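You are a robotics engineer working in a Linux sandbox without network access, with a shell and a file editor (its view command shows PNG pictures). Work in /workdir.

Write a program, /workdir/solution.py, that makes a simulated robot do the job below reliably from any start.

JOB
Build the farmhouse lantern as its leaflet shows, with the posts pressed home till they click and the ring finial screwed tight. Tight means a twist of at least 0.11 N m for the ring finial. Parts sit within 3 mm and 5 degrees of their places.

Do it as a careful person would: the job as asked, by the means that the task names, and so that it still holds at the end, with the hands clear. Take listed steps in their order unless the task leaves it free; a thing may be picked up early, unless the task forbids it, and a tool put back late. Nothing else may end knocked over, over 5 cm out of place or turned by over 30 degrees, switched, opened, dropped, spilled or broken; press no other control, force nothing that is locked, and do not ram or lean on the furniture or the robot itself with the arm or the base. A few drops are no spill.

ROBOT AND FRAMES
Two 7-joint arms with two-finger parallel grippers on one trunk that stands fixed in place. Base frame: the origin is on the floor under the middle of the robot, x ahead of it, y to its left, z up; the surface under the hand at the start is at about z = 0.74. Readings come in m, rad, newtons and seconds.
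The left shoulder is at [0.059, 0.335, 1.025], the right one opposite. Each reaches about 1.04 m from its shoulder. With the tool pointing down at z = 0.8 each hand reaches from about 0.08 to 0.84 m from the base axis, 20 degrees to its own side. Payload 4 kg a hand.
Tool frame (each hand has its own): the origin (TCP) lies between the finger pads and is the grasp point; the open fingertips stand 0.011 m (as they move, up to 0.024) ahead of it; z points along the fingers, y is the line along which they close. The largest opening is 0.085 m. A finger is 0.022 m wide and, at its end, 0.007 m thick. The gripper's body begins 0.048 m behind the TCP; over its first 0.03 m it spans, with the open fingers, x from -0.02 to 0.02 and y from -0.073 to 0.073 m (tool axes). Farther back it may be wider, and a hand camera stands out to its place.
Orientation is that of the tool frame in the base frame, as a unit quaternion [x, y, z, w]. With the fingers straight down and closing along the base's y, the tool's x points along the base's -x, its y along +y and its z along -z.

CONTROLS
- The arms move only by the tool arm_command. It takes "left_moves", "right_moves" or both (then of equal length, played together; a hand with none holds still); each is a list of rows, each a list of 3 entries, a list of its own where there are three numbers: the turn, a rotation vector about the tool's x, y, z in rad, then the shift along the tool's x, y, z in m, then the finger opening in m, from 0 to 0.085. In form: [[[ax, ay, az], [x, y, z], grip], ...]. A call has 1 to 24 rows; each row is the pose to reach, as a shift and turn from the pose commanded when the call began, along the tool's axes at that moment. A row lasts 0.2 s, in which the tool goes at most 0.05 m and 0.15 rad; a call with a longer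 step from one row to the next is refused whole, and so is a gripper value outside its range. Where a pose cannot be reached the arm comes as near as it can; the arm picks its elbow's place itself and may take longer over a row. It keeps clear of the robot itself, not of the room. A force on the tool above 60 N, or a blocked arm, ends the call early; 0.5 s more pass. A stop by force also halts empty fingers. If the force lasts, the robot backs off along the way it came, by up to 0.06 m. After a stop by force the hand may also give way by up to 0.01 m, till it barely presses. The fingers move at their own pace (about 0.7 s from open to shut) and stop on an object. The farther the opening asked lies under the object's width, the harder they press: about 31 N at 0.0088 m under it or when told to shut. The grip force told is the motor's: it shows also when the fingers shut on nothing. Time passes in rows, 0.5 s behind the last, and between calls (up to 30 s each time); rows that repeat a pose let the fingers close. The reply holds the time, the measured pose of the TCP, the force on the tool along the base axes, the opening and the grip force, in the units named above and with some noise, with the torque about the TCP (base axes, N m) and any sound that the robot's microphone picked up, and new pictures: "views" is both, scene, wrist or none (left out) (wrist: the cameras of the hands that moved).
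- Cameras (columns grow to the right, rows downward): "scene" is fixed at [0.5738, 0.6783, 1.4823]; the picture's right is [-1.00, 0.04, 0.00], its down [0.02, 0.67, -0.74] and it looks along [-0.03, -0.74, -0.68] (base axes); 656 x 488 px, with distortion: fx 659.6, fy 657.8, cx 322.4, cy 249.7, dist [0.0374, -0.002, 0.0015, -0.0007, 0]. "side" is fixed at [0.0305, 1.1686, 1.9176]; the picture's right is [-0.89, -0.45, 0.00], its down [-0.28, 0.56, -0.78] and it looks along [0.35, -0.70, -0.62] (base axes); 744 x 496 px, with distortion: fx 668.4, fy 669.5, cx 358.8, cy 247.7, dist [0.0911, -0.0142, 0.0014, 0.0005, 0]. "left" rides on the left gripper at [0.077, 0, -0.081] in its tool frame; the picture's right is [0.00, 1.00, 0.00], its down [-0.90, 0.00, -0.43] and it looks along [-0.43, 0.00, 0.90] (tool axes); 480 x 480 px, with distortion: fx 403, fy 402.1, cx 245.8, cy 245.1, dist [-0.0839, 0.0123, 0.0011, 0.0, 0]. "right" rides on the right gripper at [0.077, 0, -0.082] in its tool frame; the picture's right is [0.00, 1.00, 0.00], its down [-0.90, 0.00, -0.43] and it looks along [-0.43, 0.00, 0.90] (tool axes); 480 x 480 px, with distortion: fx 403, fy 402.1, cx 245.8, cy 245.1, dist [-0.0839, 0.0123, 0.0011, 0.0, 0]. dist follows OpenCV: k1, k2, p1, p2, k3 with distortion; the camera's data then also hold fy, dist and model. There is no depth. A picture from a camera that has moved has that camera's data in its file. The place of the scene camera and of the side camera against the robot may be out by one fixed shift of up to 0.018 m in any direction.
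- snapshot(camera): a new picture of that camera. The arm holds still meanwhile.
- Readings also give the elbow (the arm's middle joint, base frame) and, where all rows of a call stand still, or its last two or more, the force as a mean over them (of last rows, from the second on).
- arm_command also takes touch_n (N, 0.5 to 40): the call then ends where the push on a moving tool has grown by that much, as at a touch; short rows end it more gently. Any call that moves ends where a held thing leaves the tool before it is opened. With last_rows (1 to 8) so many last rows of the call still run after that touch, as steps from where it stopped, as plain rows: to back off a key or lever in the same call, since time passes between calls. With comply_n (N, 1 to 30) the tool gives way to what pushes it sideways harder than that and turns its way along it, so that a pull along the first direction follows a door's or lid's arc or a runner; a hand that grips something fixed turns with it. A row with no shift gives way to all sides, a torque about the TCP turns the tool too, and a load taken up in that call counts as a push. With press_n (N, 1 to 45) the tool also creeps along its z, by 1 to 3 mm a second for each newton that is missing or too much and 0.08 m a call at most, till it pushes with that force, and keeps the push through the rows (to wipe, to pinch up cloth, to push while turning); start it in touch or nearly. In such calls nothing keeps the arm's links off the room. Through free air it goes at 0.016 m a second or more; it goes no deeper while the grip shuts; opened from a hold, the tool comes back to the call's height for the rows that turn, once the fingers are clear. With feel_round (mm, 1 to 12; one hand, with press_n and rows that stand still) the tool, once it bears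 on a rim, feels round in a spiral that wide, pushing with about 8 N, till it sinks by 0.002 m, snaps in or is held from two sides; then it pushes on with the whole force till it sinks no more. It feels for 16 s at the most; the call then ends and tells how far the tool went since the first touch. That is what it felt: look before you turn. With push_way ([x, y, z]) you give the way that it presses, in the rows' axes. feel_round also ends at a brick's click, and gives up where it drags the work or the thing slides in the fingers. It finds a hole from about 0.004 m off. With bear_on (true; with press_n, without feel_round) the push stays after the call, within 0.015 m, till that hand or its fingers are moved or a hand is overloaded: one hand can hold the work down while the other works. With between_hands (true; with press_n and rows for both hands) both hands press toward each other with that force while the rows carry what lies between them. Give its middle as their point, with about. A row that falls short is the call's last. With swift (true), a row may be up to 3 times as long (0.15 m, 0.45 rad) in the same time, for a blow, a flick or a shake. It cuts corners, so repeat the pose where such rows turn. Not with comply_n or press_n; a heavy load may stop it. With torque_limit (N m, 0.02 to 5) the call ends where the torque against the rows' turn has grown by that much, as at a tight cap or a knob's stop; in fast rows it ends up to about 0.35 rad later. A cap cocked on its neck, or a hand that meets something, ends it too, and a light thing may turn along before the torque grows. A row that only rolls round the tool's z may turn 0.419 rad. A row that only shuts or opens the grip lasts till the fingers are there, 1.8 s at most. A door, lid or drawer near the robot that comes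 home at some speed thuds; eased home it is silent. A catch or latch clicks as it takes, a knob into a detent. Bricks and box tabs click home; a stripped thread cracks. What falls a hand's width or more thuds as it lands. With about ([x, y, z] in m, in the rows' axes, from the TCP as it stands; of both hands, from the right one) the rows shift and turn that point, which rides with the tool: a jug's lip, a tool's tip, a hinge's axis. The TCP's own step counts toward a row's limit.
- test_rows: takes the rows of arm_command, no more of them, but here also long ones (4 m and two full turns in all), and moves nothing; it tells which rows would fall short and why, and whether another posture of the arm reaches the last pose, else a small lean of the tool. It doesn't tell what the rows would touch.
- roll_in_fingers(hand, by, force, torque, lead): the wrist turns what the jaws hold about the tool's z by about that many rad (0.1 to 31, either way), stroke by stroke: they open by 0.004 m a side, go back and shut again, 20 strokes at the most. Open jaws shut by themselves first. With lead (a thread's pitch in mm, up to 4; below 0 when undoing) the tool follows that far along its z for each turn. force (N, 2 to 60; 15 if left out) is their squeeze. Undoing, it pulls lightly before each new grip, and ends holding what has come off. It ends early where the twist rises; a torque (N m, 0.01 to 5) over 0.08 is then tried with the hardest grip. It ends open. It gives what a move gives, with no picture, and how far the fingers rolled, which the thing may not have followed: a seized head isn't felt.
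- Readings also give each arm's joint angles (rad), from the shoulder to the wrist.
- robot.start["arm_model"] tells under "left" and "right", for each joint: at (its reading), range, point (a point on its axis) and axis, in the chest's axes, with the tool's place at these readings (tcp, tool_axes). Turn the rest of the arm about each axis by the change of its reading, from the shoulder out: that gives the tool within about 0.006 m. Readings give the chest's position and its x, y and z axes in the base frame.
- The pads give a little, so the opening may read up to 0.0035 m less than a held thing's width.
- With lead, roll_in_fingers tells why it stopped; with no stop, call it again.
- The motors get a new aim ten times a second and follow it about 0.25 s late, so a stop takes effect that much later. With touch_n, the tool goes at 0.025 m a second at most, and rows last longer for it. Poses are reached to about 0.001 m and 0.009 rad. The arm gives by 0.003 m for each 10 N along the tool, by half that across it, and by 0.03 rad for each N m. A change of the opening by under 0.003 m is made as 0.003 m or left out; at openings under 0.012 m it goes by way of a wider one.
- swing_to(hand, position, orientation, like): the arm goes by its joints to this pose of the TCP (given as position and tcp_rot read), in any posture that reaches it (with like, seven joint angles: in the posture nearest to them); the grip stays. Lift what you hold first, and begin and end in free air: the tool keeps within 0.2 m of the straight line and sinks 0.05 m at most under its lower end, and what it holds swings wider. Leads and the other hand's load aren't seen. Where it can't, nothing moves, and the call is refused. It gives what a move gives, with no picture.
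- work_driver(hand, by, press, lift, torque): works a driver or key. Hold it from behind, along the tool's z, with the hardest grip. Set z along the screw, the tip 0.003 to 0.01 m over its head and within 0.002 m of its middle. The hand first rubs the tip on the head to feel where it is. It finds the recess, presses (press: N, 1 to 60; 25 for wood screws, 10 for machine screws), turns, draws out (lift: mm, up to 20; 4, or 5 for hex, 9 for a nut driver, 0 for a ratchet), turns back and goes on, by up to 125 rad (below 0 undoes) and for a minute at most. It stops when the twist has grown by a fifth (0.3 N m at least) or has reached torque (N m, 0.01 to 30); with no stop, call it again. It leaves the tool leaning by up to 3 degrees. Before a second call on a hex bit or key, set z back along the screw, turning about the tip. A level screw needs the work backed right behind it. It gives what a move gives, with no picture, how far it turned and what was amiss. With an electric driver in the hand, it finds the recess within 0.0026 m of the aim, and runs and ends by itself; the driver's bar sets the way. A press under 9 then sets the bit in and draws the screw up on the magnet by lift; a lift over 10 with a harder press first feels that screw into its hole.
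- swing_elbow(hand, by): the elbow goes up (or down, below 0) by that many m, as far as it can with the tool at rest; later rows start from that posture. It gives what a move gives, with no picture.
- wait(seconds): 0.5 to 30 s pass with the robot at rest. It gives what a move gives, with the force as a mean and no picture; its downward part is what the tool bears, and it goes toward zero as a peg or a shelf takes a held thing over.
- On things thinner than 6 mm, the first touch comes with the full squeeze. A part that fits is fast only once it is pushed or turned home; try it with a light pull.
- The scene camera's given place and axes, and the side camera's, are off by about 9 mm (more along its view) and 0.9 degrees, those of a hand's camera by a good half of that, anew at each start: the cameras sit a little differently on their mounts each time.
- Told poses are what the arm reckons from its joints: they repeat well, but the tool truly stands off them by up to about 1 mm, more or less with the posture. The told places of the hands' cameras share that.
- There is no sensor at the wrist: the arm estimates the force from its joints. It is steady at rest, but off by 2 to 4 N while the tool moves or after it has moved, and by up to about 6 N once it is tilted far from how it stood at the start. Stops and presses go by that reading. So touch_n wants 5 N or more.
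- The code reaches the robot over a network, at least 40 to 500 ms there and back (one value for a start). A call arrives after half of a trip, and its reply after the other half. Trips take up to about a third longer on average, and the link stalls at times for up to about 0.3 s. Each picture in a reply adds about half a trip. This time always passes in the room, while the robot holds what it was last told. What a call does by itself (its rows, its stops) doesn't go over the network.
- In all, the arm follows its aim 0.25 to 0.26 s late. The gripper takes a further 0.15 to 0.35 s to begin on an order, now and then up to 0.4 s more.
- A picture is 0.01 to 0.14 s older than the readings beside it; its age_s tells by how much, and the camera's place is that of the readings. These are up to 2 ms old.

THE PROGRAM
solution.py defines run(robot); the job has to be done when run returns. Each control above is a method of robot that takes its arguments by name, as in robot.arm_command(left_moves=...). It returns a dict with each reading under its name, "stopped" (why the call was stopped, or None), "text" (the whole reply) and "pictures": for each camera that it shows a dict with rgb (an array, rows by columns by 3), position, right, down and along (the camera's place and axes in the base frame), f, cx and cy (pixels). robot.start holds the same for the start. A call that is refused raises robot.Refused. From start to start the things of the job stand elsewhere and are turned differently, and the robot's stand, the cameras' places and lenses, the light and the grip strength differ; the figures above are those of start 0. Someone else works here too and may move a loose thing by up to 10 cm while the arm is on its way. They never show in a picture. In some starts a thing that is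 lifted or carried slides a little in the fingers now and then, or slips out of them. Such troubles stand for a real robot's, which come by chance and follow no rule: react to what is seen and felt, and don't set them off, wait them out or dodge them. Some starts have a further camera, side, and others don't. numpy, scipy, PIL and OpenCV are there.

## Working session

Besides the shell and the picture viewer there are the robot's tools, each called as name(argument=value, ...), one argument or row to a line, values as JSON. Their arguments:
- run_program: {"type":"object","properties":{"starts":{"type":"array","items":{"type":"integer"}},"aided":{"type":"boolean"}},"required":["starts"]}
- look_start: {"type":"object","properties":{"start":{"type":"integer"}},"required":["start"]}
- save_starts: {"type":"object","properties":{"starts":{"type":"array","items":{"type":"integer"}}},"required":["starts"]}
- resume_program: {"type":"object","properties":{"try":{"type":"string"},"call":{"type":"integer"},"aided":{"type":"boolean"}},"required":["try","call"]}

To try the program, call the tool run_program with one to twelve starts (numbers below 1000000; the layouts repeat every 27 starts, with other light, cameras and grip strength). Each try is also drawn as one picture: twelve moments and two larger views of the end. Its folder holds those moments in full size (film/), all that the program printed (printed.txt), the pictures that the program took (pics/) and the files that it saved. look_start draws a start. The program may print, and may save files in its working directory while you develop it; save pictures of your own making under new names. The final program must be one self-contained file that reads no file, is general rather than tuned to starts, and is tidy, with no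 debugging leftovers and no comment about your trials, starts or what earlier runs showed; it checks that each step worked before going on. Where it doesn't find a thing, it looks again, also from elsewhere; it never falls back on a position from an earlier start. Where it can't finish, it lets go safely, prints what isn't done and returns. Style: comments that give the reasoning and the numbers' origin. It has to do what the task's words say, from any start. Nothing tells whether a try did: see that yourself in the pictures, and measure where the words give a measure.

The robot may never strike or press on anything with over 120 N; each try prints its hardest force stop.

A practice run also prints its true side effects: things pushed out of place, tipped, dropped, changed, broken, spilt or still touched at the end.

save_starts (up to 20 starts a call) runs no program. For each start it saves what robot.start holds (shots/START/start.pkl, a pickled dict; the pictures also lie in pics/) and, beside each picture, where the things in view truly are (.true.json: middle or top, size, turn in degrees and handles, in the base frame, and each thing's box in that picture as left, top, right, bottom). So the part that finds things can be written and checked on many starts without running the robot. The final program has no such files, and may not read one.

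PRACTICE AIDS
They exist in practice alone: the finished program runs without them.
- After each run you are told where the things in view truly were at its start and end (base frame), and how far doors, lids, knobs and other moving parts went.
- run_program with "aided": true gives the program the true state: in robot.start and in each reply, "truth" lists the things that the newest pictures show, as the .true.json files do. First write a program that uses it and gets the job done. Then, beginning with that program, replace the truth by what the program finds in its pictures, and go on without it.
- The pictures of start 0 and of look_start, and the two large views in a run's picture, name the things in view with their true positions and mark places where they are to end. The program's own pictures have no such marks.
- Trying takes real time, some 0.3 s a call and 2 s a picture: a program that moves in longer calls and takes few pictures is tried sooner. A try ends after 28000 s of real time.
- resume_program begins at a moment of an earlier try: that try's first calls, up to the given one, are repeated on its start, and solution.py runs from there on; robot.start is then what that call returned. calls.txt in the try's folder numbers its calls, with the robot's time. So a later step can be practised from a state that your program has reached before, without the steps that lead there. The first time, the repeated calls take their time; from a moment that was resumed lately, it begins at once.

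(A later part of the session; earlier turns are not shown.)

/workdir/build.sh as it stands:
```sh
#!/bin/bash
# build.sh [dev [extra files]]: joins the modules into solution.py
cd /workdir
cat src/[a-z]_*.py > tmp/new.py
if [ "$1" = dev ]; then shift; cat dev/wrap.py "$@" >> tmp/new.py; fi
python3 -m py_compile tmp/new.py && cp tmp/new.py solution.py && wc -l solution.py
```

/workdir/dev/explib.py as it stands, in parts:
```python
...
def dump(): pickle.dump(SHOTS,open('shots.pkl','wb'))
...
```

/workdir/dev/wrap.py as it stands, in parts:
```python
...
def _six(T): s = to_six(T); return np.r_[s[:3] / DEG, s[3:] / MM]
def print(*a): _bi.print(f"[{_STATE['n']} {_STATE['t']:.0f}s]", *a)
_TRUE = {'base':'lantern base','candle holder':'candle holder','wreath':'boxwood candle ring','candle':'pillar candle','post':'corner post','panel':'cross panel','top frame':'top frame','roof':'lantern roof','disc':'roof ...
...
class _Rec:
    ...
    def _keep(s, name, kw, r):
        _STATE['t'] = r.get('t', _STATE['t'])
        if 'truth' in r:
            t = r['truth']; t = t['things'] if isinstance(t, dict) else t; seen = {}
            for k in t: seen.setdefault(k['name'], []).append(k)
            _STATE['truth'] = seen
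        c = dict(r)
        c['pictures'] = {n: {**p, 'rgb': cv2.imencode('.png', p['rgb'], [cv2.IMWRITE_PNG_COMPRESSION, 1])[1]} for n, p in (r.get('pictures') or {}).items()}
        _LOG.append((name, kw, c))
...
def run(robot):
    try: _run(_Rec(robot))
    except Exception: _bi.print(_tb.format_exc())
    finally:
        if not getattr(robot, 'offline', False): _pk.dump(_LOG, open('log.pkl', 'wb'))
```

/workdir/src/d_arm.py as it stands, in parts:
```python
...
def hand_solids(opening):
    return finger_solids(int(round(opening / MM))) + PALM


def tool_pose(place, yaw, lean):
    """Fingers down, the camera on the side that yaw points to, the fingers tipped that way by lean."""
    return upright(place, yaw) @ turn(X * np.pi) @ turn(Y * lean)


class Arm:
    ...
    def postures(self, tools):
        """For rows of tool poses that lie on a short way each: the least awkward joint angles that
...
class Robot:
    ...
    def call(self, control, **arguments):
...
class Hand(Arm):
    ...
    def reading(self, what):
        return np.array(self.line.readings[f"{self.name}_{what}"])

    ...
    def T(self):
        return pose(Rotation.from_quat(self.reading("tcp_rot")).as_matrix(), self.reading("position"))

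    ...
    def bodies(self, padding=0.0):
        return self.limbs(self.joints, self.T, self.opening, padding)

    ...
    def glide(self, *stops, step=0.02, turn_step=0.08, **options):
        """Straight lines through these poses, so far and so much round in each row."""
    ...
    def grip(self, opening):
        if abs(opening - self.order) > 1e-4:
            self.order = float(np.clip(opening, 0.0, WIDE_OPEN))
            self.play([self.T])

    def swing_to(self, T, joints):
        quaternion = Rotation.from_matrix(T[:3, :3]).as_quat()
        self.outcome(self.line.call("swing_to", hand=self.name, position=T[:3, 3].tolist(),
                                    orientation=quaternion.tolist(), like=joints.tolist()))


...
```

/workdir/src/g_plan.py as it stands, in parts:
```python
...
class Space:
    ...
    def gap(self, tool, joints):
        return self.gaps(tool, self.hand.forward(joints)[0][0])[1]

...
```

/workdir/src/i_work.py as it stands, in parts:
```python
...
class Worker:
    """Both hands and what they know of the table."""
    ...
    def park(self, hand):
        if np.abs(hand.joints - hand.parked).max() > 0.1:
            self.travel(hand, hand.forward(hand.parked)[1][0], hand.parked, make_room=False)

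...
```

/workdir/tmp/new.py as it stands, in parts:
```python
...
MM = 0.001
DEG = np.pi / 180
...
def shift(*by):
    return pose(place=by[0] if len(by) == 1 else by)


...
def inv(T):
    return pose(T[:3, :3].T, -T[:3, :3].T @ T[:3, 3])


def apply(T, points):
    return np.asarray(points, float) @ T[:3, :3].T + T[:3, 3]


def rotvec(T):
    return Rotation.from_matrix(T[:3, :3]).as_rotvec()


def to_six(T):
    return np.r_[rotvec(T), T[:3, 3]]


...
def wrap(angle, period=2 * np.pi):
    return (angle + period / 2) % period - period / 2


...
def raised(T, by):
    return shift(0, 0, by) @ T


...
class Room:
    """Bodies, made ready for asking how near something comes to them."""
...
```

run_program(
  starts=[21,0],
  aided=true,
)

```text
start 21: the program ran to its end; ended at 235 s after 146 calls; force stops 0; side effects: lantern post1 is still touched; picture: runs/017_start21/film.png
truly, at the start (base frame, m): candle holder middle [0.52, -0.205, 0.762], turned -90.0 degrees; boxwood candle ring middle [0.652, -0.201, 0.757], turned -96.0 degrees; pillar candle middle [0.758, -0.207, 0.788], turned 4.0 degrees; cross panel middle [0.525, 0.305, 0.813], turned -90.0 degrees; cross panel middle [0.59, 0.305, 0.813], turned -90.0 degrees; cross panel middle [0.655, 0.305, 0.813], turned -90.0 degrees; cross panel middle [0.72, 0.305, 0.813], turned -90.0 degrees; top frame middle [0.743, -0.419, 0.759], turned -161.0 degrees; lantern roof middle [0.497, -0.375, 0.79], turned -155.0 degrees; roof disc middle [0.505, 0.103, 0.762], turned -90.0 degrees; corner post middle [0.525, 0.175, 0.83], turned -90.0 degrees; corner post middle [0.59, 0.175, 0.83], turned -90.0 degrees; corner post middle [0.655, 0.175, 0.83], turned -90.0 degrees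; corner post middle [0.72, 0.175, 0.83], turned -90.0 degrees; ring finial middle [0.5, -0.133, 0.776], turned -90.0 degrees; lantern base middle [0.61, -0.015, 0.761], turned -90.0 degrees
truly, at the end (base frame, m): candle holder middle [0.609, -0.015, 0.774], turned -59.0 degrees; boxwood candle ring middle [0.61, -0.015, 0.781], turned -79.0 degrees; pillar candle middle [0.608, -0.016, 0.804], turned 18.0 degrees; cross panel middle [0.525, 0.305, 0.813], turned -90.0 degrees; cross panel middle [0.59, 0.305, 0.813], turned -90.0 degrees; cross panel middle [0.655, 0.305, 0.813], turned -90.0 degrees; cross panel middle [0.72, 0.305, 0.813], turned -90.0 degrees; top frame middle [0.743, -0.419, 0.759], turned -161.0 degrees; lantern roof middle [0.497, -0.375, 0.79], turned -155.0 degrees; roof disc middle [0.505, 0.103, 0.762], turned -90.0 degrees; corner post middle [0.525, 0.175, 0.83], turned -90.0 degrees; corner post middle [0.661, 0.037, 0.839], turned -86.0 degrees; corner post middle [0.655, 0.175, 0.83], turned -90.0 degrees; corner post middle [0.72, 0.175, 0.83], turned -90.0 degrees; ring finial middle [0.5, -0.133, 0.776], turned -90.0 degrees; lantern base middle [0.61, -0.015, 0.761], turned -90.0 degrees
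  measure post agree 0.76 lantern 0.96 own [0.14 0.09 1.17 0.14 0.05 0.59] base [-0.   -0.02  0.05  0.23  0.65 -0.56] 0.1s
[120 209s]      align feet [ 0.3  -0.41 39.66] turn [ 0.17 -0.48 -1.42] vs truth [-0.3  0.  19.4] tilt 0.5/0
[121 212s]      arm_command left stopped in row 6 (left hand): the force on the too  F [0.0, 0.9, 1.5]
[121 212s] post 1: the post met something over its seat
[125 214s]      measure post agree 0.74 lantern 0.96 own [ 0.04  0.12  0.49  0.22 -0.11  0.55] base [-0.   -0.    0.01 -0.04 -0.05  0.02] 0.1s
[125 214s]      align feet [ 0.26  0.24 38.71] turn [ 0.38 -0.03 -1.79] vs truth [ 0.2  0.4 19.5] tilt 0.4/0
[126 216s]      arm_command left stopped in row 5 (left hand): the force on the too  F [-0.7, -0.1, 1.1]
[126 216s] post 1: the post met something over its seat
[130 218s]      measure post agree 0.72 lantern 0.95 own [-0.3  -0.46  0.1   0.42 -0.35 -0.85] base [-0.   -0.   -0.   -0.13 -0.09  0.28] 0.1s
[130 218s]      align feet [-0.34 -0.34 38.92] turn [ 0.08  0.2  -1.81] vs truth [-0.3  0.1 20. ] tilt 0.2/0
[131 220s]      arm_command left stopped in row 5 (left hand): the force on the too  F [0.6, 1.3, 0.9]
[131 220s] post 1: the post met something over its seat
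[135 223s]      measure post agree 0.77 lantern 0.96 own [-0.24  0.38  3.1   0.22 -0.58  0.01] base [-0.01 -0.01  0.    0.13  0.25 -0.09] 0.1s
[135 223s]      align feet [ 1.67  0.38 40.43] turn [ 0.14 -0.29 -5.15] vs truth [ 1.2  1.  20.4] tilt 0.3/0
[136 225s]      arm_command left stopped in row 6 (left hand): the force on the too  F [0.2, 1.3, 2.2]
[136 225s] post 1: the post met something over its seat
[140 227s]      measure post agree 0.80 lantern 0.95 own [-0.1  -0.12  0.84  0.37 -0.18 -0.42] base [ 0.   -0.    0.11 -0.16  0.02  0.04] 0.1s
[140 227s]      align feet [ 2.24  0.21 40.05] turn [ 0.14 -0.28 -6.12] vs truth [ 0.5  1.  21.1] tilt 0.3/0
[141 230s]      arm_command left stopped in row 6 (left hand): the force on the too  F [0.8, 0.9, 0.7]
[141 230s] post 1: the post met something over its seat
[145 232s]      measure post agree 0.82 lantern 0.96 own [ 0.25  0.38  0.67 -0.41  0.11  0.42] base [ 0.    0.    0.25 -0.09  0.23  0.04] 0.1s
[145 232s]      align feet [ 3.06  0.7  40.08] turn [ 0.67 -0.41 -6.41] vs truth [ 0.8  1.2 20.1] tilt 0.8/1
[146 235s]      arm_command left stopped in row 6 (left hand): the force on the too  F [0.3, 2.1, 1.9]
[146 235s] post 1: the post met something over its seat
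[146 235s] Not done: post 1 and the steps after it.

start 0: the program ran to its end; ended at 401 s after 260 calls; force stops 0; side effects: lantern panel0 is still touched; picture: runs/017_start0/film.png
truly, at the start (base frame, m): candle holder middle [0.534, -0.257, 0.762], turned 81.0 degrees; boxwood candle ring middle [0.68, -0.255, 0.757], turned -90.0 degrees; pillar candle middle [0.789, -0.156, 0.788], turned 70.0 degrees; cross panel middle [0.575, 0.255, 0.813], turned -90.0 degrees; cross panel middle [0.64, 0.255, 0.813], turned -90.0 degrees; cross panel middle [0.705, 0.255, 0.813], turned -90.0 degrees; cross panel middle [0.77, 0.255, 0.813], turned -90.0 degrees; top frame middle [0.833, -0.427, 0.757], turned 83.0 degrees; lantern roof middle [0.561, -0.389, 0.79], turned 15.0 degrees; roof disc middle [0.555, 0.053, 0.762], turned -90.0 degrees; corner post middle [0.575, 0.125, 0.83], turned -90.0 degrees; corner post middle [0.64, 0.125, 0.83], turned -90.0 degrees; corner post middle [0.705, 0.125, 0.83], turned -90.0 degrees; corner post middle [0.77, 0.125, 0.83], turned -90.0 degrees; ring finial middle [0.659, -0.176, 0.756], turned -23.0 degrees; lantern base middle [0.66, -0.065, 0.761], turned -90.0 degrees
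truly, at the end (base frame, m): candle holder middle [0.66, -0.065, 0.774], turned 94.0 degrees; boxwood candle ring middle [0.661, -0.066, 0.781], turned -88.0 degrees; pillar candle middle [0.661, -0.065, 0.804], turned 85.0 degrees; cross panel middle [0.576, 0.255, 0.87], turned -90.0 degrees; cross panel middle [0.64, 0.255, 0.813], turned -90.0 degrees; cross panel middle [0.705, 0.255, 0.813], turned -90.0 degrees; cross panel middle [0.77, 0.255, 0.813], turned -90.0 degrees; top frame middle [0.833, -0.427, 0.757], turned 83.0 degrees; lantern roof middle [0.561, -0.389, 0.79], turned 15.0 degrees; roof disc middle [0.555, 0.053, 0.762], turned -90.0 degrees; corner post middle [0.608, -0.013, 0.838], turned -90.0 degrees; corner post middle [0.712, -0.013, 0.838], turned -91.0 degrees; corner post middle [0.608, -0.117, 0.838], turned -90.0 degrees; corner post middle [0.712, -0.117, 0.838], turned -90.0 degrees; ring finial middle [0.659, -0.176, 0.756], turned -23.0 degrees; lantern project board middle [0.68, -0.065, 0.754], turned -90.0 degrees
.17  0.63  0.49  0.43] vs truth [-0.2 -0.3 -0.7] tilt 0.4/0
[219 336s]      refine post edges 0.93 moved [ 0.1  -0.08  0.32  0.15  0.24 -0.02] vs truth [-0.2 -0.4 -0.7] tilt 0.3/0
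[221 339s]      refine post edges 0.96 moved [ 0.04 -0.13 -0.11  0.46  0.3   0.27] vs truth [-0.5 -0.7 -0.4] tilt 0.1/0
[223 342s]      take width 19.9 in hand [ 0.   -0.27  0.   -0.26  0.   -0.33]
[227 347s]      measure post agree 0.94 lantern 0.92 own [-0.16 -0.13 -0.28  0.6   0.04 -0.88] base [ 0.06 -0.04  0.06  0.05 -0.03  0.08] 0.3s
[227 347s]      align feet [-0.42 -0.38 49.09] turn [ 0.18 -0.26  0.13] vs truth [-0.1 -0.3  0.2] tilt 0.2/0
[230 349s]      measure post agree 0.94 lantern 0.92 own [-0.   -0.01  0.1   0.06 -0.02 -0.07] base [ 0.02  0.    0.01 -0.28 -0.02  0.12] 0.3s
[230 349s]      align feet [-0.44 -0.3  13.47] turn [ 0.18 -0.27  0.03] vs truth [-0.4 -0.3  0.7] tilt 0.2/0
[234 353s]      steady feet [ 1.3   0.6  13.11] turn [-0.29  0.3  -0.02]
[237 358s]      arm_command left stopped in row 8 (left hand): the force on the too  F [0.2, -0.8, 1.7]
[237 358s]      sink True feet [ 0.53 -0.47  2.  ] turn [-0.18  0.19 -0.04]
[241 362s]      measure post agree 0.96 lantern 0.93 own [-0.08  0.01 -0.06 -0.23 -0.33  1.62] base [-0.02  0.02 -0.05 -0.12  0.24 -0.04] 0.3s
[241 362s] done: post 4
[245 370s]      arm_command left stopped in row 9 (left hand): the force on the too  F [0.5, -0.6, 1.9]
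[246 372s]      arm_command left  ['heard: snap'] F [-2.1, 2.1, 25.8]
[247 374s] done: pressing post 4 home
[253 391s]      approach right take lean 30 cam 90 at [0.57 0.25 0.88] | leave lean 30 cam 90 at [ 0.71 -0.07  0.91]
[253 391s]      viewpoint left lean 15 cam 0 at [0.4  0.33 1.13] 0.1s
[254 391s]      refine panel edges 0.56 moved [-0.56 -0.42 -0.14  1.06 -1.43 -1.73] vs truth [ 0.5 -0.3 -2.1] tilt 0.7/0
[256 395s]      refine panel edges 0.60 moved [ 0.78 -0.03  0.11  0.02  1.38 -0.47] vs truth [ 0.5  0.2 -2.6] tilt 0.5/0
[258 397s]      refine panel edges 0.61 moved [ 0.02 -0.12 -0.09 -0.06  0.1  -0.49] vs truth [ 0.3  0.2 -3.1] tilt 0.6/0
[260 401s]      take width 6.0 in hand [0.   0.23 0.   0.44 0.   0.65]
[260 401s] panel 1: the right hand has no clear way
[260 401s] panel 1: the right hand has no clear way
[260 401s] panel 1: the right hand has no clear way
[260 401s] panel 1: the right hand has no clear way
[260 401s] panel 1: the right hand has no clear way
[260 401s] panel 1: the right hand has no clear way
[260 401s] Not done: panel 1 and the steps after it.
```

```bash
cd /workdir; cut -c1-190 runs/017_start0/printed.txt | sed -n 1,75p
```

```text
[6 21s]      seek base 1 4.0s vs truth [-0.3 11.3 -0.5] tilt 0.6/0
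[17 61s]      calibrate 1.00 vs truth [0.3 0.1 0.3] tilt 0.0/0 yaw 0.01
[17 61s]      seek top frame 1 1.6s vs truth [ 1.  -0.3 -0.6] tilt 8.2/8
[17 61s]      seek roof 1 1.3s vs truth [ 0.1 -0.1  0.7] tilt 0.1/0
[17 61s]      seek wreath 1 0.3s vs truth [-0.7  0.9  2.7] tilt 4.9/0
[17 61s]      seek candle 1 0.4s vs truth [ 3.8 -1.   0. ] tilt 4.4/0
[17 61s]      seek panel 4 2.9s vs truth [-0.1  0.5 -0.4] tilt 0.0/0; vs truth [ 0.8  0.6 -0.3] tilt 0.4/0; vs truth [ 1.2  0.3 -1.5] tilt 0.3/0; vs truth [ 1.8  0.3 -1.4] tilt 0.3/0
[17 61s]      seek post 3 1.1s vs truth [0.2 0.8 0.2] tilt 0.4/0; vs truth [ 0.8 -5.  -4.5] tilt 2.3/0; vs truth [ 1.2 -0.1 -2.3] tilt 1.5/0
[17 61s]      seek candle holder 1 0.3s vs truth [-0.2  0.1 -0.5] tilt 1.1/0
[17 61s]      seek disc 1 0.4s vs truth [0.3 0.5 0.3] tilt 1.3/0
[17 61s]      seek ring finial 1 1.5s vs truth [ 0.9  1.1 -0.5] tilt 100.7/99
[24 83s]      seek post 1 1.2s vs truth [ 0.4  0.  -1.1] tilt 0.5/0
[24 83s] done: finding the parts
[26 89s]      approach right take lean 1 cam 16 at [ 0.53 -0.26  0.79] | leave lean 0 cam 30 at [ 0.66 -0.06  0.8 ]
[26 89s]      viewpoint left lean 25 cam 0 at [0.65 0.18 1.09] 0.0s
[27 89s]      refine candle holder edges 0.95 moved [ 0.23 -0.06  0.76  0.2  -0.22  0.41] vs truth [-0.4  0.3 -0.1] tilt 1.2/0
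[29 91s]      refine candle holder edges 0.95 moved [ 0.07  0.09  0.14 -0.12  0.46 -0.08] vs truth [-0.2 -0.1 -0.2] tilt 1.1/0
[31 93s]      refine candle holder edges 0.80 moved [-0.12  0.87 -5.19 -0.57  0.07  0.74] vs truth [ 0.2 -0.1  0.6] tilt 0.2/0
[33 97s]      take width 54.0 in hand [ 0.    0.94  0.    0.02  0.   -0.65]
[37 100s]      measure candle holder agree 0.70 lantern 0.98 own [-0.27  0.13 -0.04  0.02  0.03  0.12] base [ 0.02  0.01 -0.    0.09  0.09 -0.25] 0.1s
[37 100s]      align feet [ 1.3   0.83 40.53] turn [0.38 1.39 0.  ] vs truth [ 0.4 -0.   0.5] tilt 1.5/2
[40 102s]      measure candle holder agree 0.62 lantern 0.98 own [-0.01  0.32  0.01  0.14  0.01 -0.26] base [ 0.   -0.   -0.    0.   -0.13 -0.04] 0.1s
[40 102s]      align feet [-0.07 -0.17 14.51] turn [-0.05  0.05 -0.  ] vs truth [ 0.3 -0.1  0.5] tilt 0.1/0
[42 104s]      steady feet [ 0.   -0.15 13.81] turn [-0.02  0.16 -0.  ]
[45 109s]      arm_command right stopped in row 7 (right hand): the force on the to  F [0.5, -1.4, -0.6]
[45 109s]      sink True feet [0.23 0.13 0.71] turn [-0.05  0.05 -0.  ]
[49 112s]      measure candle holder agree 0.91 lantern 0.98 own [-0.03 -0.19  0.3  -0.12 -0.06  0.39] base [-0.02  0.   -0.01 -0.34 -0.03 -0.13] 0.1s
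[49 112s] done: candle holder
[51 117s]      approach right take lean 5 cam 0 at [ 0.68 -0.29  0.78] | leave lean 0 cam -0 at [ 0.66 -0.1   0.81]
[51 117s]      viewpoint left lean 55 cam -40 at [0.57 0.   0.92] 0.1s
[54 123s]      refine wreath edges 0.66 moved [-1.39 -1.3   1.55 -1.14  0.6   1.9 ] vs truth [0.5 0.1 4.7] tilt 3.3/0
[56 125s]      refine wreath edges 0.60 moved [-0.56 -0.9   0.58  0.05  0.2  -0.47] vs truth [ 0.6 -0.1  4.3] tilt 2.4/0
[58 128s]      refine wreath edges 0.43 moved [-1.41 -0.25  1.35  1.61 -0.03 -0.94] vs truth [-1.  -0.4  3.3] tilt 2.6/0
[61 132s]      take width 18.5 in hand [ 0.   -0.04  0.   -0.37  0.    0.24]
[64 134s]      measure wreath agree 0.42 lantern 0.95 own [-0.12  0.03 -0.09 -1.28  0.16  1.95] base [ 0.   -0.01  0.01 -0.19 -0.09  0.52] 0.1s
[64 134s]      align feet [-1.95 -0.06 41.64] turn [ 0.12  0.09 -0.  ] vs truth [-2.2  0.   1. ] tilt 0.2/2
[67 136s]      measure wreath agree 0.42 lantern 0.94 own [-0.87  0.42  0.    0.31  0.22 -0.76] base [ 0.   -0.01 -0.01  0.05  0.24 -0.08] 0.1s
[67 136s]      align feet [ 0.51 -1.26 18.84] turn [1.11 0.38 0.  ] vs truth [-1.6 -0.8  1.1] tilt 1.2/2
[71 139s]      steady feet [ 0.08  0.11 16.93] turn [ 0.2  -0.08 -0.  ]
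[73 141s]      sink True feet [ 0.11  0.05 12.25] turn [0.31 0.03 0.  ]
[77 144s]      measure wreath agree 0.50 lantern 0.83 own [ 0.99 -0.34  0.    1.18  0.94  0.86] base [-0.03  0.02  0.02  0.29 -0.02 -0.03] 0.1s
[77 144s] done: wreath
[79 148s]      approach right take lean 18 cam 15 at [ 0.79 -0.16  0.82] | leave lean 14 cam 30 at [ 0.66 -0.07  0.83]
[79 148s]      viewpoint left None 0.0s
[81 154s]      refine candle edges 0.91 moved [-2.26 -3.56  0.6   5.54 -3.42 -0.55] vs truth [ 0.4  0.1 -0.9] tilt 0.2/0
[83 156s]      refine candle edges 0.87 moved [-0.1   0.3   1.14 -0.08 -0.12  0.23] vs truth [ 0.2  0.1 -0.7] tilt 0.4/0
[85 159s]      refine candle edges 0.88 moved [-0.06 -0.05  0.47  0.08 -0.14  0.23] vs truth [ 0.2  0.2 -0.5] tilt 0.4/0
[88 163s]      take width 46.8 in hand [ 0.    0.    0.   -0.19  0.    0.97]
[90 166s]      viewpoint left lean 15 cam 0 at [0.4  0.33 1.13] 0.0s
[92 166s]      measure candle agree 0.79 lantern 0.92 own [-0.18 -0.29 -0.3   0.49 -0.01 -0.36] base [ 0.01 -0.01 -0.01 -0.    0.11  0.48] 0.1s
[92 166s]      align feet [ 0.65  0.02 47.64] turn [ 0.31 -0.28 -0.  ] vs truth [ 0.1  0.7 -0.1] tilt 0.4/1
[95 168s]      measure candle agree 0.79 lantern 0.92 own [ 0.01  0.08 -0.16  0.03 -0.   -0.03] base [ 0.01  0.01 -0.   -0.15 -0.23 -0.61] 0.1s
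[95 168s]      align feet [-0.46  0.15 25.4 ] turn [0.03 0.   0.  ] vs truth [ 0.7  0.3 -1. ] tilt 0.0/0
[99 172s]      steady feet [-0.26  0.25 24.6 ] turn [0.03 0.   0.  ]
[102 177s]      arm_command right stopped in row 7 (right hand): the force on the to  F [-1.1, -2.3, -0.7]
[102 177s]      sink True feet [0.64 0.32 0.1 ] turn [-0.05  0.14  0.  ]
[106 180s]      measure candle agree 0.89 lantern 0.94 own [ 0.04  0.32  0.09 -0.64  0.   -0.02] base [ 0.   -0.01  0.01 -0.    0.08 -0.23] 0.1s
[106 180s] done: candle
[108 185s]      approach left take lean 15 cam 0 at [0.64 0.12 0.89] | leave lean 14 cam 0 at [ 0.71 -0.01  0.9 ]
[108 185s]      viewpoint right lean 75 cam 20 at [ 0.57 -0.05  0.85] 0.1s
[112 195s]      refine post edges 0.70 moved [ 1.45  1.16  0.4  -1.57  1.38  2.34] vs truth [ 1.  -4.6 -2.2] tilt 4.0/0
[114 197s]      refine post edges 0.62 moved [-0.   -0.12  0.53 -0.16  0.22  1.51] vs truth [ 1.3 -4.8 -0.7] tilt 4.0/0
[116 199s]      refine post edges 0.50 moved [-0.53 -0.35  0.24  1.07 -1.3   0.48] vs truth [ 0.6 -4.  -0.3] tilt 3.4/0
[118 202s]      take width 20.4 in hand [ 0.   -0.53  0.   -0.62  0.    1.24]
[122 206s]      measure post agree 0.96 lantern 0.98 own [ 0.58 -1.4  -0.14  0.98  0.38 -0.57] base [ 0.01 -0.02 -0.07  0.06 -0.46 -0.06] 0.1s
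[122 206s]      align feet [-3.66  0.42 47.78] turn [-0.29 -1.82  0.31] vs truth [-0.1 -0.3  0.6] tilt 1.8/2
[125 208s]      measure post agree 0.90 lantern 0.98 own [ 0.01  0.11 -0.13  0.1   0.   -0.09] base [-0.    0.01  0.05 -0.2  -0.08  0.55] 0.1s
[125 208s]      align feet [ 0.1   1.06 13.39] turn [-0.34  0.04 -0.18] vs truth [-0.1 -0.8  0.8] tilt 0.4/0
[129 212s]      steady feet [ 0.29 -1.43 12.99] turn [ 0.24  0.04 -0.14]
[132 217s]      arm_command left stopped in row 8 (left hand): the force on the too  F [0.0, -1.3, 2.1]
[132 217s]      sink True feet [-0.53  0.77  1.27] turn [-0.34 -0.43 -0.18]
[136 221s]      measure post agree 0.93 lantern 0.98 own [-0.13  0.33  0.03 -0.09 -0.29  1.58] base [ 0.    0.   -0.06 -0.04  0.22 -0.16] 0.1s
[136 221s] done: post 1
[140 228s]      arm_command left stopped in row 8 (left hand): the force on the too  F [1.4, -0.6, 1.6]
[141 230s]      arm_command left  ['heard: snap'] F [-0.6, 1.2, 25.3]
```

```bash
cd /workdir; cat > dev/rl.py <<'E'
import pickle,sys,numpy as np,cv2
def load(run):
    L=pickle.load(open(f'/workdir/runs/{run}/log.pkl','rb'))
    for n,kw,r in L:
        if isinstance(r,dict):
            for p in r['pictures'].values(): p['rgb']=cv2.imdecode(p['rgb'],1)
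    return L
if __name__=='__main__':
    L=pickle.load(open(f'/workdir/runs/{sys.argv[1]}/log.pkl','rb'))
    for i in range(int(sys.argv[2]),min(len(L),int(sys.argv[3])+1)):
        n,kw,r=L[i]
        if isinstance(r,str): print(i,n,'REFUSED',r);continue
        if n=='snapshot': print(i,n,kw['camera']);continue
        h=kw.get('hand') or ('left' if 'left_moves' in kw else 'right');rows=kw.get(h+'_moves')
        print(i,n[:5],h[0],len(rows) if rows else '',np.round(np.array(rows[-1][1])*1000,1) if rows else '',np.round(np.degrees(rows[-1][0]),1) if rows else '',{k:v for k,v in kw.items() if k in('touch_n','press_n','torque_limit')} or '',r['t'],r[h+'_position'],r[h+'_tcp_rot'],'F',r[h+'_force'],'M',r[h+'_moment'],r[h+'_opening'],'STOP' if r['stopped'] else '')
E
python3 dev/rl.py 017_start0 227 238; python3 dev/rl.py 017_start21 117 126; grep -c . runs/017_start21/printed.txt;  grep -E "sink|steady" runs/017_start*/printed.txt | cut -c14-150
```

```text
89
t0/printed.txt:[42 104s]      steady feet [ 0.   -0.15 13.81] turn [-0.02  0.16 -0.  ]
t0/printed.txt:[45 109s]      sink True feet [0.23 0.13 0.71] turn [-0.05  0.05 -0.  ]
t0/printed.txt:[71 139s]      steady feet [ 0.08  0.11 16.93] turn [ 0.2  -0.08 -0.  ]
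t0/printed.txt:[73 141s]      sink True feet [ 0.11  0.05 12.25] turn [0.31 0.03 0.  ]
t0/printed.txt:[99 172s]      steady feet [-0.26  0.25 24.6 ] turn [0.03 0.   0.  ]
t0/printed.txt:[102 177s]      sink True feet [0.64 0.32 0.1 ] turn [-0.05  0.14  0.  ]
t0/printed.txt:[129 212s]      steady feet [ 0.29 -1.43 12.99] turn [ 0.24  0.04 -0.14]
t0/printed.txt:[132 217s]      sink True feet [-0.53  0.77  1.27] turn [-0.34 -0.43 -0.18]
t0/printed.txt:[165 263s]      steady feet [-0.27  0.31 13.33] turn [-0.12 -0.03  0.18]
t0/printed.txt:[168 269s]      sink True feet [ 0.03 -0.51  0.83] turn [ 0.11 -0.03  0.12]
t0/printed.txt:[199 308s]      steady feet [-0.14 -0.4  13.02] turn [ 0.05 -0.03  0.24]
t0/printed.txt:[202 313s]      sink True feet [ 0.78 -0.43  1.73] turn [-0.06  0.32  0.13]
t0/printed.txt:[234 353s]      steady feet [ 1.3   0.6  13.11] turn [-0.29  0.3  -0.02]
t0/printed.txt:[237 358s]      sink True feet [ 0.53 -0.47  2.  ] turn [-0.18  0.19 -0.04]
t21/printed.txt:[40 103s]      steady feet [ 0.08  0.   13.8 ] turn [-0.05  0.3  -0.  ]
t21/printed.txt:[43 108s]      sink True feet [ 0.05 -0.09  0.89] turn [ 0.16 -0.23  0.  ]
t21/printed.txt:[70 141s]      steady feet [ 0.69 -0.23 18.13] turn [ 0.17 -0.55  0.  ]
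t21/printed.txt:[71 143s]      sink True feet [-0.44  0.49 12.38] turn [-0.1   0.06  0.  ]
t21/printed.txt:[97 174s]      steady feet [-0.69  0.07 23.93] turn [-0.11 -0.15 -0.  ]
t21/printed.txt:[100 180s]      sink True feet [0.34 0.21 0.94] turn [-0.09 -0.04 -0.  ]Traceback (most recent call last):
  File "/workdir/dev/rl.py", line 9, in <module>
    L=pickle.load(open(f'/workdir/runs/{sys.argv[1]}/log.pkl','rb'))
                  ~~~~^^^^^^^^^^^^^^^^^^^^^^^^^^^^^^^^^^^^^^^^^^^^^
FileNotFoundError: [Errno 2] No such file or directory: '/workdir/runs/017_start0/log.pkl'
Traceback (most recent call last):
  File "/workdir/dev/rl.py", line 9, in <module>
    L=pickle.load(open(f'/workdir/runs/{sys.argv[1]}/log.pkl','rb'))
                  ~~~~^^^^^^^^^^^^^^^^^^^^^^^^^^^^^^^^^^^^^^^^^^^^^
FileNotFoundError: [Errno 2] No such file or directory: '/workdir/runs/017_start21/log.pkl'
```

```bash
cd /workdir; ls -la runs/017_start0 runs/016_start100; tail -3 runs/017_start0/printed.txt; ls runs/017_start0/pics | wc -l; du -sh runs/017_start0/pics; ls runs/017_start0/pics | sed -n 9,14p; cat runs/017_start0/pics/$(ls runs/017_start0/pics | sed -n 9p)
```

```text
runs/016_start100:
total 27204
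drwxr-xr-x  4 agent agent     4096 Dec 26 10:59 .
drwxr-xr-x 21 agent agent     4096 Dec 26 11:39 ..
-rw-r--r--  1 agent agent     1861 Jan  1  1970 calls.txt
drwxr-xr-x  2 agent agent     4096 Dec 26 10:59 film
-rw-r--r--  1 agent agent  1309079 Jan  1  1970 film.png
drwxr-xr-x  2 agent agent     4096 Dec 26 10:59 pics
-rw-r--r--  1 agent agent     1271 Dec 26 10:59 printed.txt
-rw-r--r--  1 agent agent 26503723 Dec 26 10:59 shots.pkl
-rw-r--r--  1 agent agent    15229 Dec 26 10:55 solution.py

runs/017_start0:
total 1420
drwxr-xr-x  4 agent agent    4096 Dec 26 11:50 .
drwxr-xr-x 21 agent agent    4096 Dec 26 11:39 ..
-rw-r--r--  1 agent agent    5727 Jan  1  1970 calls.txt
drwxr-xr-x  2 agent agent    4096 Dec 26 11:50 film
-rw-r--r--  1 agent agent 1312287 Jan  1  1970 film.png
drwxr-xr-x  2 agent agent    4096 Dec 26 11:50 pics
-rw-r--r--  1 agent agent   13612 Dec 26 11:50 printed.txt
-rw-r--r--  1 agent agent   96569 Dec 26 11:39 solution.py
[260 401s] panel 1: the right hand has no clear way
[260 401s] panel 1: the right hand has no clear way
[260 401s] Not done: panel 1 and the steps after it.
160
26M	runs/017_start0/pics
003_right.json
003_right.png
005_right.json
005_right.png
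008_left.json
008_left.png
{"position": [0.6026, -0.3181, 1.1986], "right": [-0.0025, -1.0, 0.0027], "down": [-1.0, 0.0025, 0.0085], "along": [-0.0085, -0.0027, -1.0], "f": 403.0, "cx": 245.8, "cy": 245.1, "fy": 402.1, "dist": [-0.0839, 0.0123, 0.0011, 0.0, 0], "model": "radial", "age_s": 0.05}
```

```bash
cd /workdir; cut -c1-170 runs/017_start21/printed.txt | grep -vE "refine|seek .* 1 " | sed -n 1,42p
```

```text
[15 62s]      calibrate 1.00 vs truth [ 0.3  0.2 -1. ] tilt 0.0/0 yaw -0.00
[15 62s]      seek panel 3 1.9s vs truth [ 1.2  1.5 -1.4] tilt 1.5/0; vs truth [-0.5  1.1 -1.5] tilt 0.6/0; vs truth [ 1.5  0.8 -3.3] tilt 0.2/0
[15 62s]      seek post 4 0.9s vs truth [ 0.3  0.1 -2.4] tilt 0.1/0; vs truth [ 0.1  0.  -2.6] tilt 0.1/0; vs truth [ 0.8  0.2 -2.3] tilt 0.1/0; vs truth [ 3.1 -3.1 -0.3]
[22 80s] done: finding the parts
[24 86s]      approach right take lean 1 cam -2 at [ 0.52 -0.2   0.78] | leave lean 0 cam 30 at [ 0.61 -0.01  0.8 ]
[24 86s]      viewpoint left lean 25 cam 0 at [0.6  0.23 1.1 ] 0.0s
[31 95s]      take width 54.0 in hand [ 0.    0.35  0.   -0.16  0.   -0.35]
[34 98s]      measure candle holder agree 0.69 lantern 0.98 own [-0.05  0.22  0.06 -0.02  0.44 -0.28] base [ 0.02  0.01 -0.04 -0.51 -0.35  0.05] 0.1s
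[34 98s]      align feet [ 0.41  0.66 41.25] turn [-0.14  0.62  0.  ] vs truth [ 0.1 -0.6 -0.7] tilt 0.7/1
[37 100s]      measure candle holder agree 0.66 lantern 0.98 own [-0.06  0.87 -0.01  0.51  0.05 -0.9 ] base [-0.    0.   -0.01  0.06 -0.38  0.05] 0.1s
[37 100s]      align feet [ 1.26  0.08 15.41] turn [0.29 1.15 0.  ] vs truth [ 0.8 -0.5  0.5] tilt 1.2/0
[40 103s]      steady feet [ 0.08  0.   13.8 ] turn [-0.05  0.3  -0.  ]
[43 108s]      arm_command right stopped in row 7 (right hand): the force on the to  F [-0.4, -0.9, 1.3]
[43 108s]      sink True feet [ 0.05 -0.09  0.89] turn [ 0.16 -0.23  0.  ]
[47 111s]      measure candle holder agree 0.91 lantern 0.98 own [-0.09 -0.27 -0.44  1.24 -0.03 -0.22] base [ 0.02  0.    0.02 -0.15  0.2  -0.25] 0.1s
[47 111s] done: candle holder
[49 117s]      approach right take lean 4 cam -0 at [ 0.65 -0.24  0.78] | leave lean 0 cam 15 at [ 0.62 -0.05  0.81]
[49 117s]      viewpoint left lean 55 cam -40 at [0.52 0.05 0.92] 0.1s
[59 133s]      take width 18.5 in hand [0.   0.07 0.   0.01 0.   0.18]
[63 136s]      measure wreath agree 0.44 lantern 0.96 own [-0.99 -2.35 -0.08 -1.19  0.44  1.91] base [-0.05 -0.02  0.03  0.09 -0.38 -0.11] 0.1s
[63 136s]      align feet [-2.59 -0.91 41.61] turn [ 0.66 -2.13  0.  ] vs truth [-1.4 -0.9 -0.6] tilt 2.2/3
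[66 138s]      measure wreath agree 0.44 lantern 0.96 own [ 0.06 -0.34 -0.01 -0.18  0.07  0.39] base [ 0.01  0.02 -0.    0.01  0.53  0.65] 0.1s
[66 138s]      align feet [ 0.59 -1.03 18.83] turn [ 0.17 -0.55  0.  ] vs truth [-1.4 -0.7  0.3] tilt 0.6/1
[70 141s]      steady feet [ 0.69 -0.23 18.13] turn [ 0.17 -0.55  0.  ]
[71 143s]      sink True feet [-0.44  0.49 12.38] turn [-0.1   0.06  0.  ]
[75 146s]      measure wreath agree 0.42 lantern 0.83 own [-0.3  -0.76  0.    1.08  0.02  0.55] base [ 0.   -0.   -0.02 -0.04  0.08 -0.73] 0.1s
[75 146s] done: wreath
[77 150s]      approach right take lean 7 cam 16 at [ 0.76 -0.21  0.82] | leave lean 7 cam 30 at [ 0.61 -0.02  0.83]
[77 150s]      viewpoint left None 0.0s
[87 167s]      take width 46.8 in hand [ 0.   -0.02  0.   -0.37  0.    0.82]
[88 169s]      viewpoint left lean 15 cam -0 at [0.4  0.33 1.13] 0.0s
[90 169s]      measure candle agree 0.73 lantern 0.89 own [ 0.14  0.02  0.03  0.44  0.51 -0.6 ] base [-0.    0.01 -0.01 -0.28 -0.46  0.11] 0.1s
[90 169s]      align feet [-0.52  0.32 47.54] turn [-0.13  0.12 -0.  ] vs truth [-0.9 -0.9 -2.2] tilt 0.2/0
[93 171s]      measure candle agree 0.88 lantern 0.89 own [ 0.04  0.45  0.06  0.08  0.06 -0.03] base [0.01 0.01 0.02 0.48 0.37 0.03] 0.1s
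[93 171s]      align feet [ 1.14  0.56 25.35] turn [-0.16  0.57 -0.  ] vs truth [ 1.  -0.4 -1.3] tilt 0.6/0
[97 174s]      steady feet [-0.69  0.07 23.93] turn [-0.11 -0.15 -0.  ]
[100 180s]      arm_command right stopped in row 7 (right hand): the force on the to  F [-1.0, 0.7, 3.6]
[100 180s]      sink True feet [0.34 0.21 0.94] turn [-0.09 -0.04 -0.  ]
[104 183s]      measure candle agree 0.71 lantern 0.90 own [-0.02  1.2   0.14 -0.76  0.02  0.9 ] base [ 0.   -0.01  0.   -0.12  0.14  0.45] 0.1s
[104 183s] done: candle
[106 188s]      approach left take lean 7 cam -0 at [0.59 0.18 0.89] | leave lean 7 cam -0 at [0.66 0.04 0.9 ]
[106 188s]      viewpoint right lean 75 cam 80 at [ 0.63 -0.1   0.86] 0.1s
```

```bash
cd /workdir; python3 - <<'E'
p='dev/wrap.py'; s=open(p).read()
s=s.replace('''def print(*a): _bi.print(f"[{_STATE['n']} {_STATE['t']:.0f}s]", *a)''','''_LINES = []
def print(*a):
    line = ' '.join([f"[{_STATE['n']} {_STATE['t']:.0f}s]"] + [str(x) for x in a]); _LINES.append(line)
    if _STATE.get('echo'): _bi.print(line)''')
s=s.replace('''{**p, 'rgb': cv2.imencode('.png', p['rgb'], [cv2.IMWRITE_PNG_COMPRESSION, 1])[1]}''','''{**p, 'rgb': None}''')
s=s.replace('''    except Exception: _bi.print(_tb.format_exc())
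    finally:
        if not getattr(robot, 'offline', False): _pk.dump(_LOG, open('log.pkl', 'wb'))''','''    except Exception: _LINES.append(_tb.format_exc()); _bi.print(_tb.format_exc()[-500:])
    finally:
        if not getattr(robot, 'offline', False):
            _pk.dump(_LOG, open('log.pkl', 'wb')); open('log.txt', 'w').write('\\n'.join(_LINES) + '\\n')
            _bi.print('mishaps', sum('     ' not in l and 'done:' not in l for l in _LINES), '|', _LINES[-1][:100])''')
open(p,'w').write(s)
p='dev/rl.py'; s=open(p).read()
s=s.replace('''    for n,kw,r in L:
        if isinstance(r,dict):
            for p in r['pictures'].values(): p['rgb']=cv2.imdecode(p['rgb'],1)
''','''    for i,(n,kw,r) in enumerate(L):
        if isinstance(r,dict):
            for c,p in r['pictures'].items():
                im=cv2.imread(f'/workdir/runs/{run}/pics/{i:03d}_{c}.png')
                p['rgb']=None if im is None else im[...,::-1].copy()
''')
open(p,'w').write(s)
E
cat > dev/x1.py <<'E'
def _run(robot):
    W=Worker(robot);L,R=W.hands
    def goto(h,T,flip=None):
        q=h.postures(T[None,None])[0][0,0];h.swing_to(T,q)
    W.park(R)
    for T0 in (tool_pose((0.70,0.05,0.99),0,14*DEG),tool_pose((0.56,0.10,1.0),-60*DEG,7*DEG)):
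        goto(L,T0);cmd=[T0]
        def go(*Ts,tag='',**kw):
            rows=[[to_six(inv(cmd[0])@T)[:3].tolist(),to_six(inv(cmd[0])@T)[3:].tolist(),0.085] for T in Ts]
            r=W.line.call('arm_command',left_moves=rows,**kw);cmd[0]=Ts[-1]
            e=L.T@inv(cmd[0]);p=(L.T[:3,3]-cmd[0][:3,3])*1000;f=(apply(L.T,0.13*Z)-apply(cmd[0],0.13*Z))*1000
            print(tag,'cmd',(cmd[0][:3,3]-T0[:3,3])*1000,'err',p,'rot',rotvec(e)/DEG,'foot',f,'q',np.round(L.joints*1000).astype(int)%100,'F',L.reading('force'))
        for k in range(3): go(T0,tag='zero')
        go(*[T0]*8,tag='hold8')
        for ax in (X,Y):
            for k in (1,2,3,4,5,4,3,2,1,0): go(shift(ax*k*0.25*MM)@T0,tag='step')
        for k in range(3):
            go(*[raised(T0,5*MM*j) for j in (1,2)],tag='up')
            go(*[raised(T0,MM*(10-j)) for j in range(1,11)],tag='down',**({'touch_n':6} if k else {}))
        for k in range(1,7): go(raised(T0,-k*MM),tag='1mm')
        go(*[raised(T0,-MM*(6+5*j)) for j in range(1,7)],tag='30mm')
        go(*[cmd[0]]*8,tag='hold8')
        W.line.call('wait',seconds=3);print('wait',(L.T[:3,3]-cmd[0][:3,3])*1000)
    # how near may the hands come
    W.park(L)
    P=np.array([0.55,0.0,1.1])
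    goto(L,tool_pose(P+[0,0.0,0.0],-45*DEG,90*DEG));L.grip(0.04)
    goto(R,tool_pose(P+[0,0,0.16],20*DEG,10*DEG));R.grip(0.03)
    for h in (0.12,0.09,0.07,0.05,0.04,0.03):
        G=tool_pose(P+[0,0,h],20*DEG,10*DEG)
        try: R.glide(G,step=0.01)
        except Mishap as m: print(m)
        print('near',h,_six(inv(G)@R.T),'model gap',Room(L.bodies()).gap(hand_solids(R.opening),R.T,0.2),[l for l in W.line.readings['text'].split('\n') if not l.startswith(('left_','right_','chest','t:','truth'))])
E
./build.sh dev dev/x1.py
```

```text
2042 solution.py
```

run_program(
  starts=[21],
  aided=true,
)

```text
start 21: the program ran to its end; ended at 121 s after 85 calls; force stops 0; side effects: none; picture: runs/018_start21/film.png
truly, at the start (base frame, m): candle holder middle [0.52, -0.205, 0.762], turned -90.0 degrees; boxwood candle ring middle [0.652, -0.201, 0.757], turned -96.0 degrees; pillar candle middle [0.758, -0.207, 0.788], turned 4.0 degrees; cross panel middle [0.525, 0.305, 0.813], turned -90.0 degrees; cross panel middle [0.59, 0.305, 0.813], turned -90.0 degrees; cross panel middle [0.655, 0.305, 0.813], turned -90.0 degrees; cross panel middle [0.72, 0.305, 0.813], turned -90.0 degrees; top frame middle [0.743, -0.419, 0.759], turned -161.0 degrees; lantern roof middle [0.497, -0.375, 0.79], turned -155.0 degrees; roof disc middle [0.505, 0.103, 0.762], turned -90.0 degrees; corner post middle [0.525, 0.175, 0.83], turned -90.0 degrees; corner post middle [0.59, 0.175, 0.83], turned -90.0 degrees; corner post middle [0.655, 0.175, 0.83], turned -90.0 degrees; corner post middle [0.72, 0.175, 0.83], turned -90.0 degrees; ring finial middle [0.5, -0.133, 0.776], turned -90.0 degrees; lantern base middle [0.61, -0.015, 0.761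], turned -90.0 degrees
truly, at the end (base frame, m): candle holder middle [0.52, -0.205, 0.762], turned -90.0 degrees; boxwood candle ring middle [0.652, -0.201, 0.757], turned -96.0 degrees; pillar candle middle [0.758, -0.207, 0.788], turned 4.0 degrees; cross panel middle [0.525, 0.305, 0.813], turned -90.0 degrees; cross panel middle [0.59, 0.305, 0.813], turned -90.0 degrees; cross panel middle [0.655, 0.305, 0.813], turned -90.0 degrees; cross panel middle [0.72, 0.305, 0.813], turned -90.0 degrees; top frame middle [0.743, -0.419, 0.759], turned -161.0 degrees; lantern roof middle [0.497, -0.375, 0.79], turned -155.0 degrees; roof disc middle [0.505, 0.103, 0.762], turned -90.0 degrees; corner post middle [0.525, 0.175, 0.83], turned -90.0 degrees; corner post middle [0.59, 0.175, 0.83], turned -90.0 degrees; corner post middle [0.655, 0.175, 0.83], turned -90.0 degrees; corner post middle [0.72, 0.175, 0.83], turned -90.0 degrees; ring finial middle [0.5, -0.133, 0.776], turned -90.0 degrees; lantern base middle [0.61, -0.015, 0.761], turned -90.0 degrees
ng_to", hand=self.name, position=T[:3, 3].tolist(),
                 ~~~~~~~~~~~~~~^^^^^^^^^^^^^^^^^^^^^^^^^^^^^^^^^^^^^^^^^^^^^^^^^^^^^^^^
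                                orientation=quaternion.tolist(), like=joints.tolist()))
                                ^^^^^^^^^^^^^^^^^^^^^^^^^^^^^^^^^^^^^^^^^^^^^^^^^^^^^^
  File "solution.py", line 872, in call
    raise Mishap(f"{control} was refused: {refusal}") from refusal
<run_path>.Mishap: swing_to was refused: it found no way there; nothing moved
```

```bash
cd /workdir; cut -c1-200 runs/018_start21/log.txt | sed 's/^\[[0-9]* [0-9]*s\] //; s/  */ /g; s/\[ /[/g; s/ \]/]/g'
```

```text
cut: runs/018_start21/log.txt: No such file or directory
```

```bash
cd /workdir; ls -la runs/018_start21/; cat runs/018_start21/printed.txt | tail -12 | cut -c1-200; tail -5 runs/018_start21/calls.txt; tail -12 solution.py | cut -c1-100 | head -3; grep -n "offline" solution.py
```

```text
total 1232
drwxr-xr-x  4 agent agent    4096 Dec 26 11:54 .
drwxr-xr-x 22 agent agent    4096 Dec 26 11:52 ..
-rw-r--r--  1 agent agent    1816 Jan  1  1970 calls.txt
drwxr-xr-x  2 agent agent    4096 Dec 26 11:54 film
-rw-r--r--  1 agent agent 1131985 Jan  1  1970 film.png
drwxr-xr-x  2 agent agent    4096 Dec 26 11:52 pics
-rw-r--r--  1 agent agent     501 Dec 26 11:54 printed.txt
-rw-r--r--  1 agent agent   98805 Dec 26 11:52 solution.py
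ng_to", hand=self.name, position=T[:3, 3].tolist(),
                 ~~~~~~~~~~~~~~^^^^^^^^^^^^^^^^^^^^^^^^^^^^^^^^^^^^^^^^^^^^^^^^^^^^^^^^
                                orientation=quaternion.tolist(), like=joints.tolist()))
                                ^^^^^^^^^^^^^^^^^^^^^^^^^^^^^^^^^^^^^^^^^^^^^^^^^^^^^^
  File "solution.py", line 872, in call
    raise Mishap(f"{control} was refused: {refusal}") from refusal
<run_path>.Mishap: swing_to was refused: it found no way there; nothing moved

80 104.8 s arm_command
81 108.4 s wait
82 111.2 s swing_to
83 119.3 s swing_to
84 120.7 s arm_command
        go(*[cmd[0]]*8,tag='hold8')
        W.line.call('wait',seconds=3);print('wait',(L.T[:3,3]-cmd[0][:3,3])*1000)
    # how near may the hands come
2007:        if not getattr(robot, 'offline', False):
```

```bash
cd /workdir; sed -i "s/if not getattr(robot, 'offline', False):/if not _STATE.get('offline'):/; s/_tb.format_exc()\[-500:\]/_tb.format_exc()[-200:]/" dev/wrap.py
python3 - <<'E'
p='/workdir/dev/x1.py'; s=open(p).read()
s=s.replace("goto(R,tool_pose(P+[0,0,0.16],20*DEG,10*DEG));R.grip(0.03)","goto(R,tool_pose(P+[0,-0.25,0.1],20*DEG,10*DEG));R.grip(0.03)")
s=s.replace("for h in (0.12,0.09,0.07,0.05,0.04,0.03):\n        G=tool_pose(P+[0,0,h],20*DEG,10*DEG)","for y,h in ((-0.12,0.1),(-0.06,0.1),(0,0.1),(0,0.07),(0,0.05),(0,0.04)):\n        G=tool_pose(P+[0,y,h],20*DEG,10*DEG)")
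s=s.replace("P=np.array([0.55,0.0,1.1])","P=np.array([0.55,0.0,1.05])")
open(p,'w').write(s)
E
./build.sh dev dev/x1.py
```

```text
2042 solution.py
```

run_program(
  starts=[21],
  aided=true,
)

```text
start 21: the program ran to its end; ended at 136 s after 92 calls; force stops 0; side effects: none; picture: runs/019_start21/film.png
truly, at the start (base frame, m): candle holder middle [0.52, -0.205, 0.762], turned -90.0 degrees; boxwood candle ring middle [0.652, -0.201, 0.757], turned -96.0 degrees; pillar candle middle [0.758, -0.207, 0.788], turned 4.0 degrees; cross panel middle [0.525, 0.305, 0.813], turned -90.0 degrees; cross panel middle [0.59, 0.305, 0.813], turned -90.0 degrees; cross panel middle [0.655, 0.305, 0.813], turned -90.0 degrees; cross panel middle [0.72, 0.305, 0.813], turned -90.0 degrees; top frame middle [0.743, -0.419, 0.759], turned -161.0 degrees; lantern roof middle [0.497, -0.375, 0.79], turned -155.0 degrees; roof disc middle [0.505, 0.103, 0.762], turned -90.0 degrees; corner post middle [0.525, 0.175, 0.83], turned -90.0 degrees; corner post middle [0.59, 0.175, 0.83], turned -90.0 degrees; corner post middle [0.655, 0.175, 0.83], turned -90.0 degrees; corner post middle [0.72, 0.175, 0.83], turned -90.0 degrees; ring finial middle [0.5, -0.133, 0.776], turned -90.0 degrees; lantern base middle [0.61, -0.015, 0.761], turned -90.0 degrees
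truly, at the end (base frame, m): candle holder middle [0.52, -0.205, 0.762], turned -90.0 degrees; boxwood candle ring middle [0.652, -0.201, 0.757], turned -96.0 degrees; pillar candle middle [0.758, -0.207, 0.788], turned 4.0 degrees; cross panel middle [0.525, 0.305, 0.813], turned -90.0 degrees; cross panel middle [0.59, 0.305, 0.813], turned -90.0 degrees; cross panel middle [0.655, 0.305, 0.813], turned -90.0 degrees; cross panel middle [0.72, 0.305, 0.813], turned -90.0 degrees; top frame middle [0.743, -0.419, 0.759], turned -161.0 degrees; lantern roof middle [0.497, -0.375, 0.79], turned -155.0 degrees; roof disc middle [0.505, 0.103, 0.762], turned -90.0 degrees; corner post middle [0.525, 0.175, 0.83], turned -90.0 degrees; corner post middle [0.59, 0.175, 0.83], turned -90.0 degrees; corner post middle [0.655, 0.175, 0.83], turned -90.0 degrees; corner post middle [0.72, 0.175, 0.83], turned -90.0 degrees; ring finial middle [0.5, -0.133, 0.776], turned -90.0 degrees; lantern base middle [0.61, -0.015, 0.761], turned -90.0 degrees
mishaps 84 | [92 136s] near 0.04 [-0.21 -0.25  0.09 -0.03 -0.41  0.4 ] model gap 0.003116732354668455 ["right joi
```

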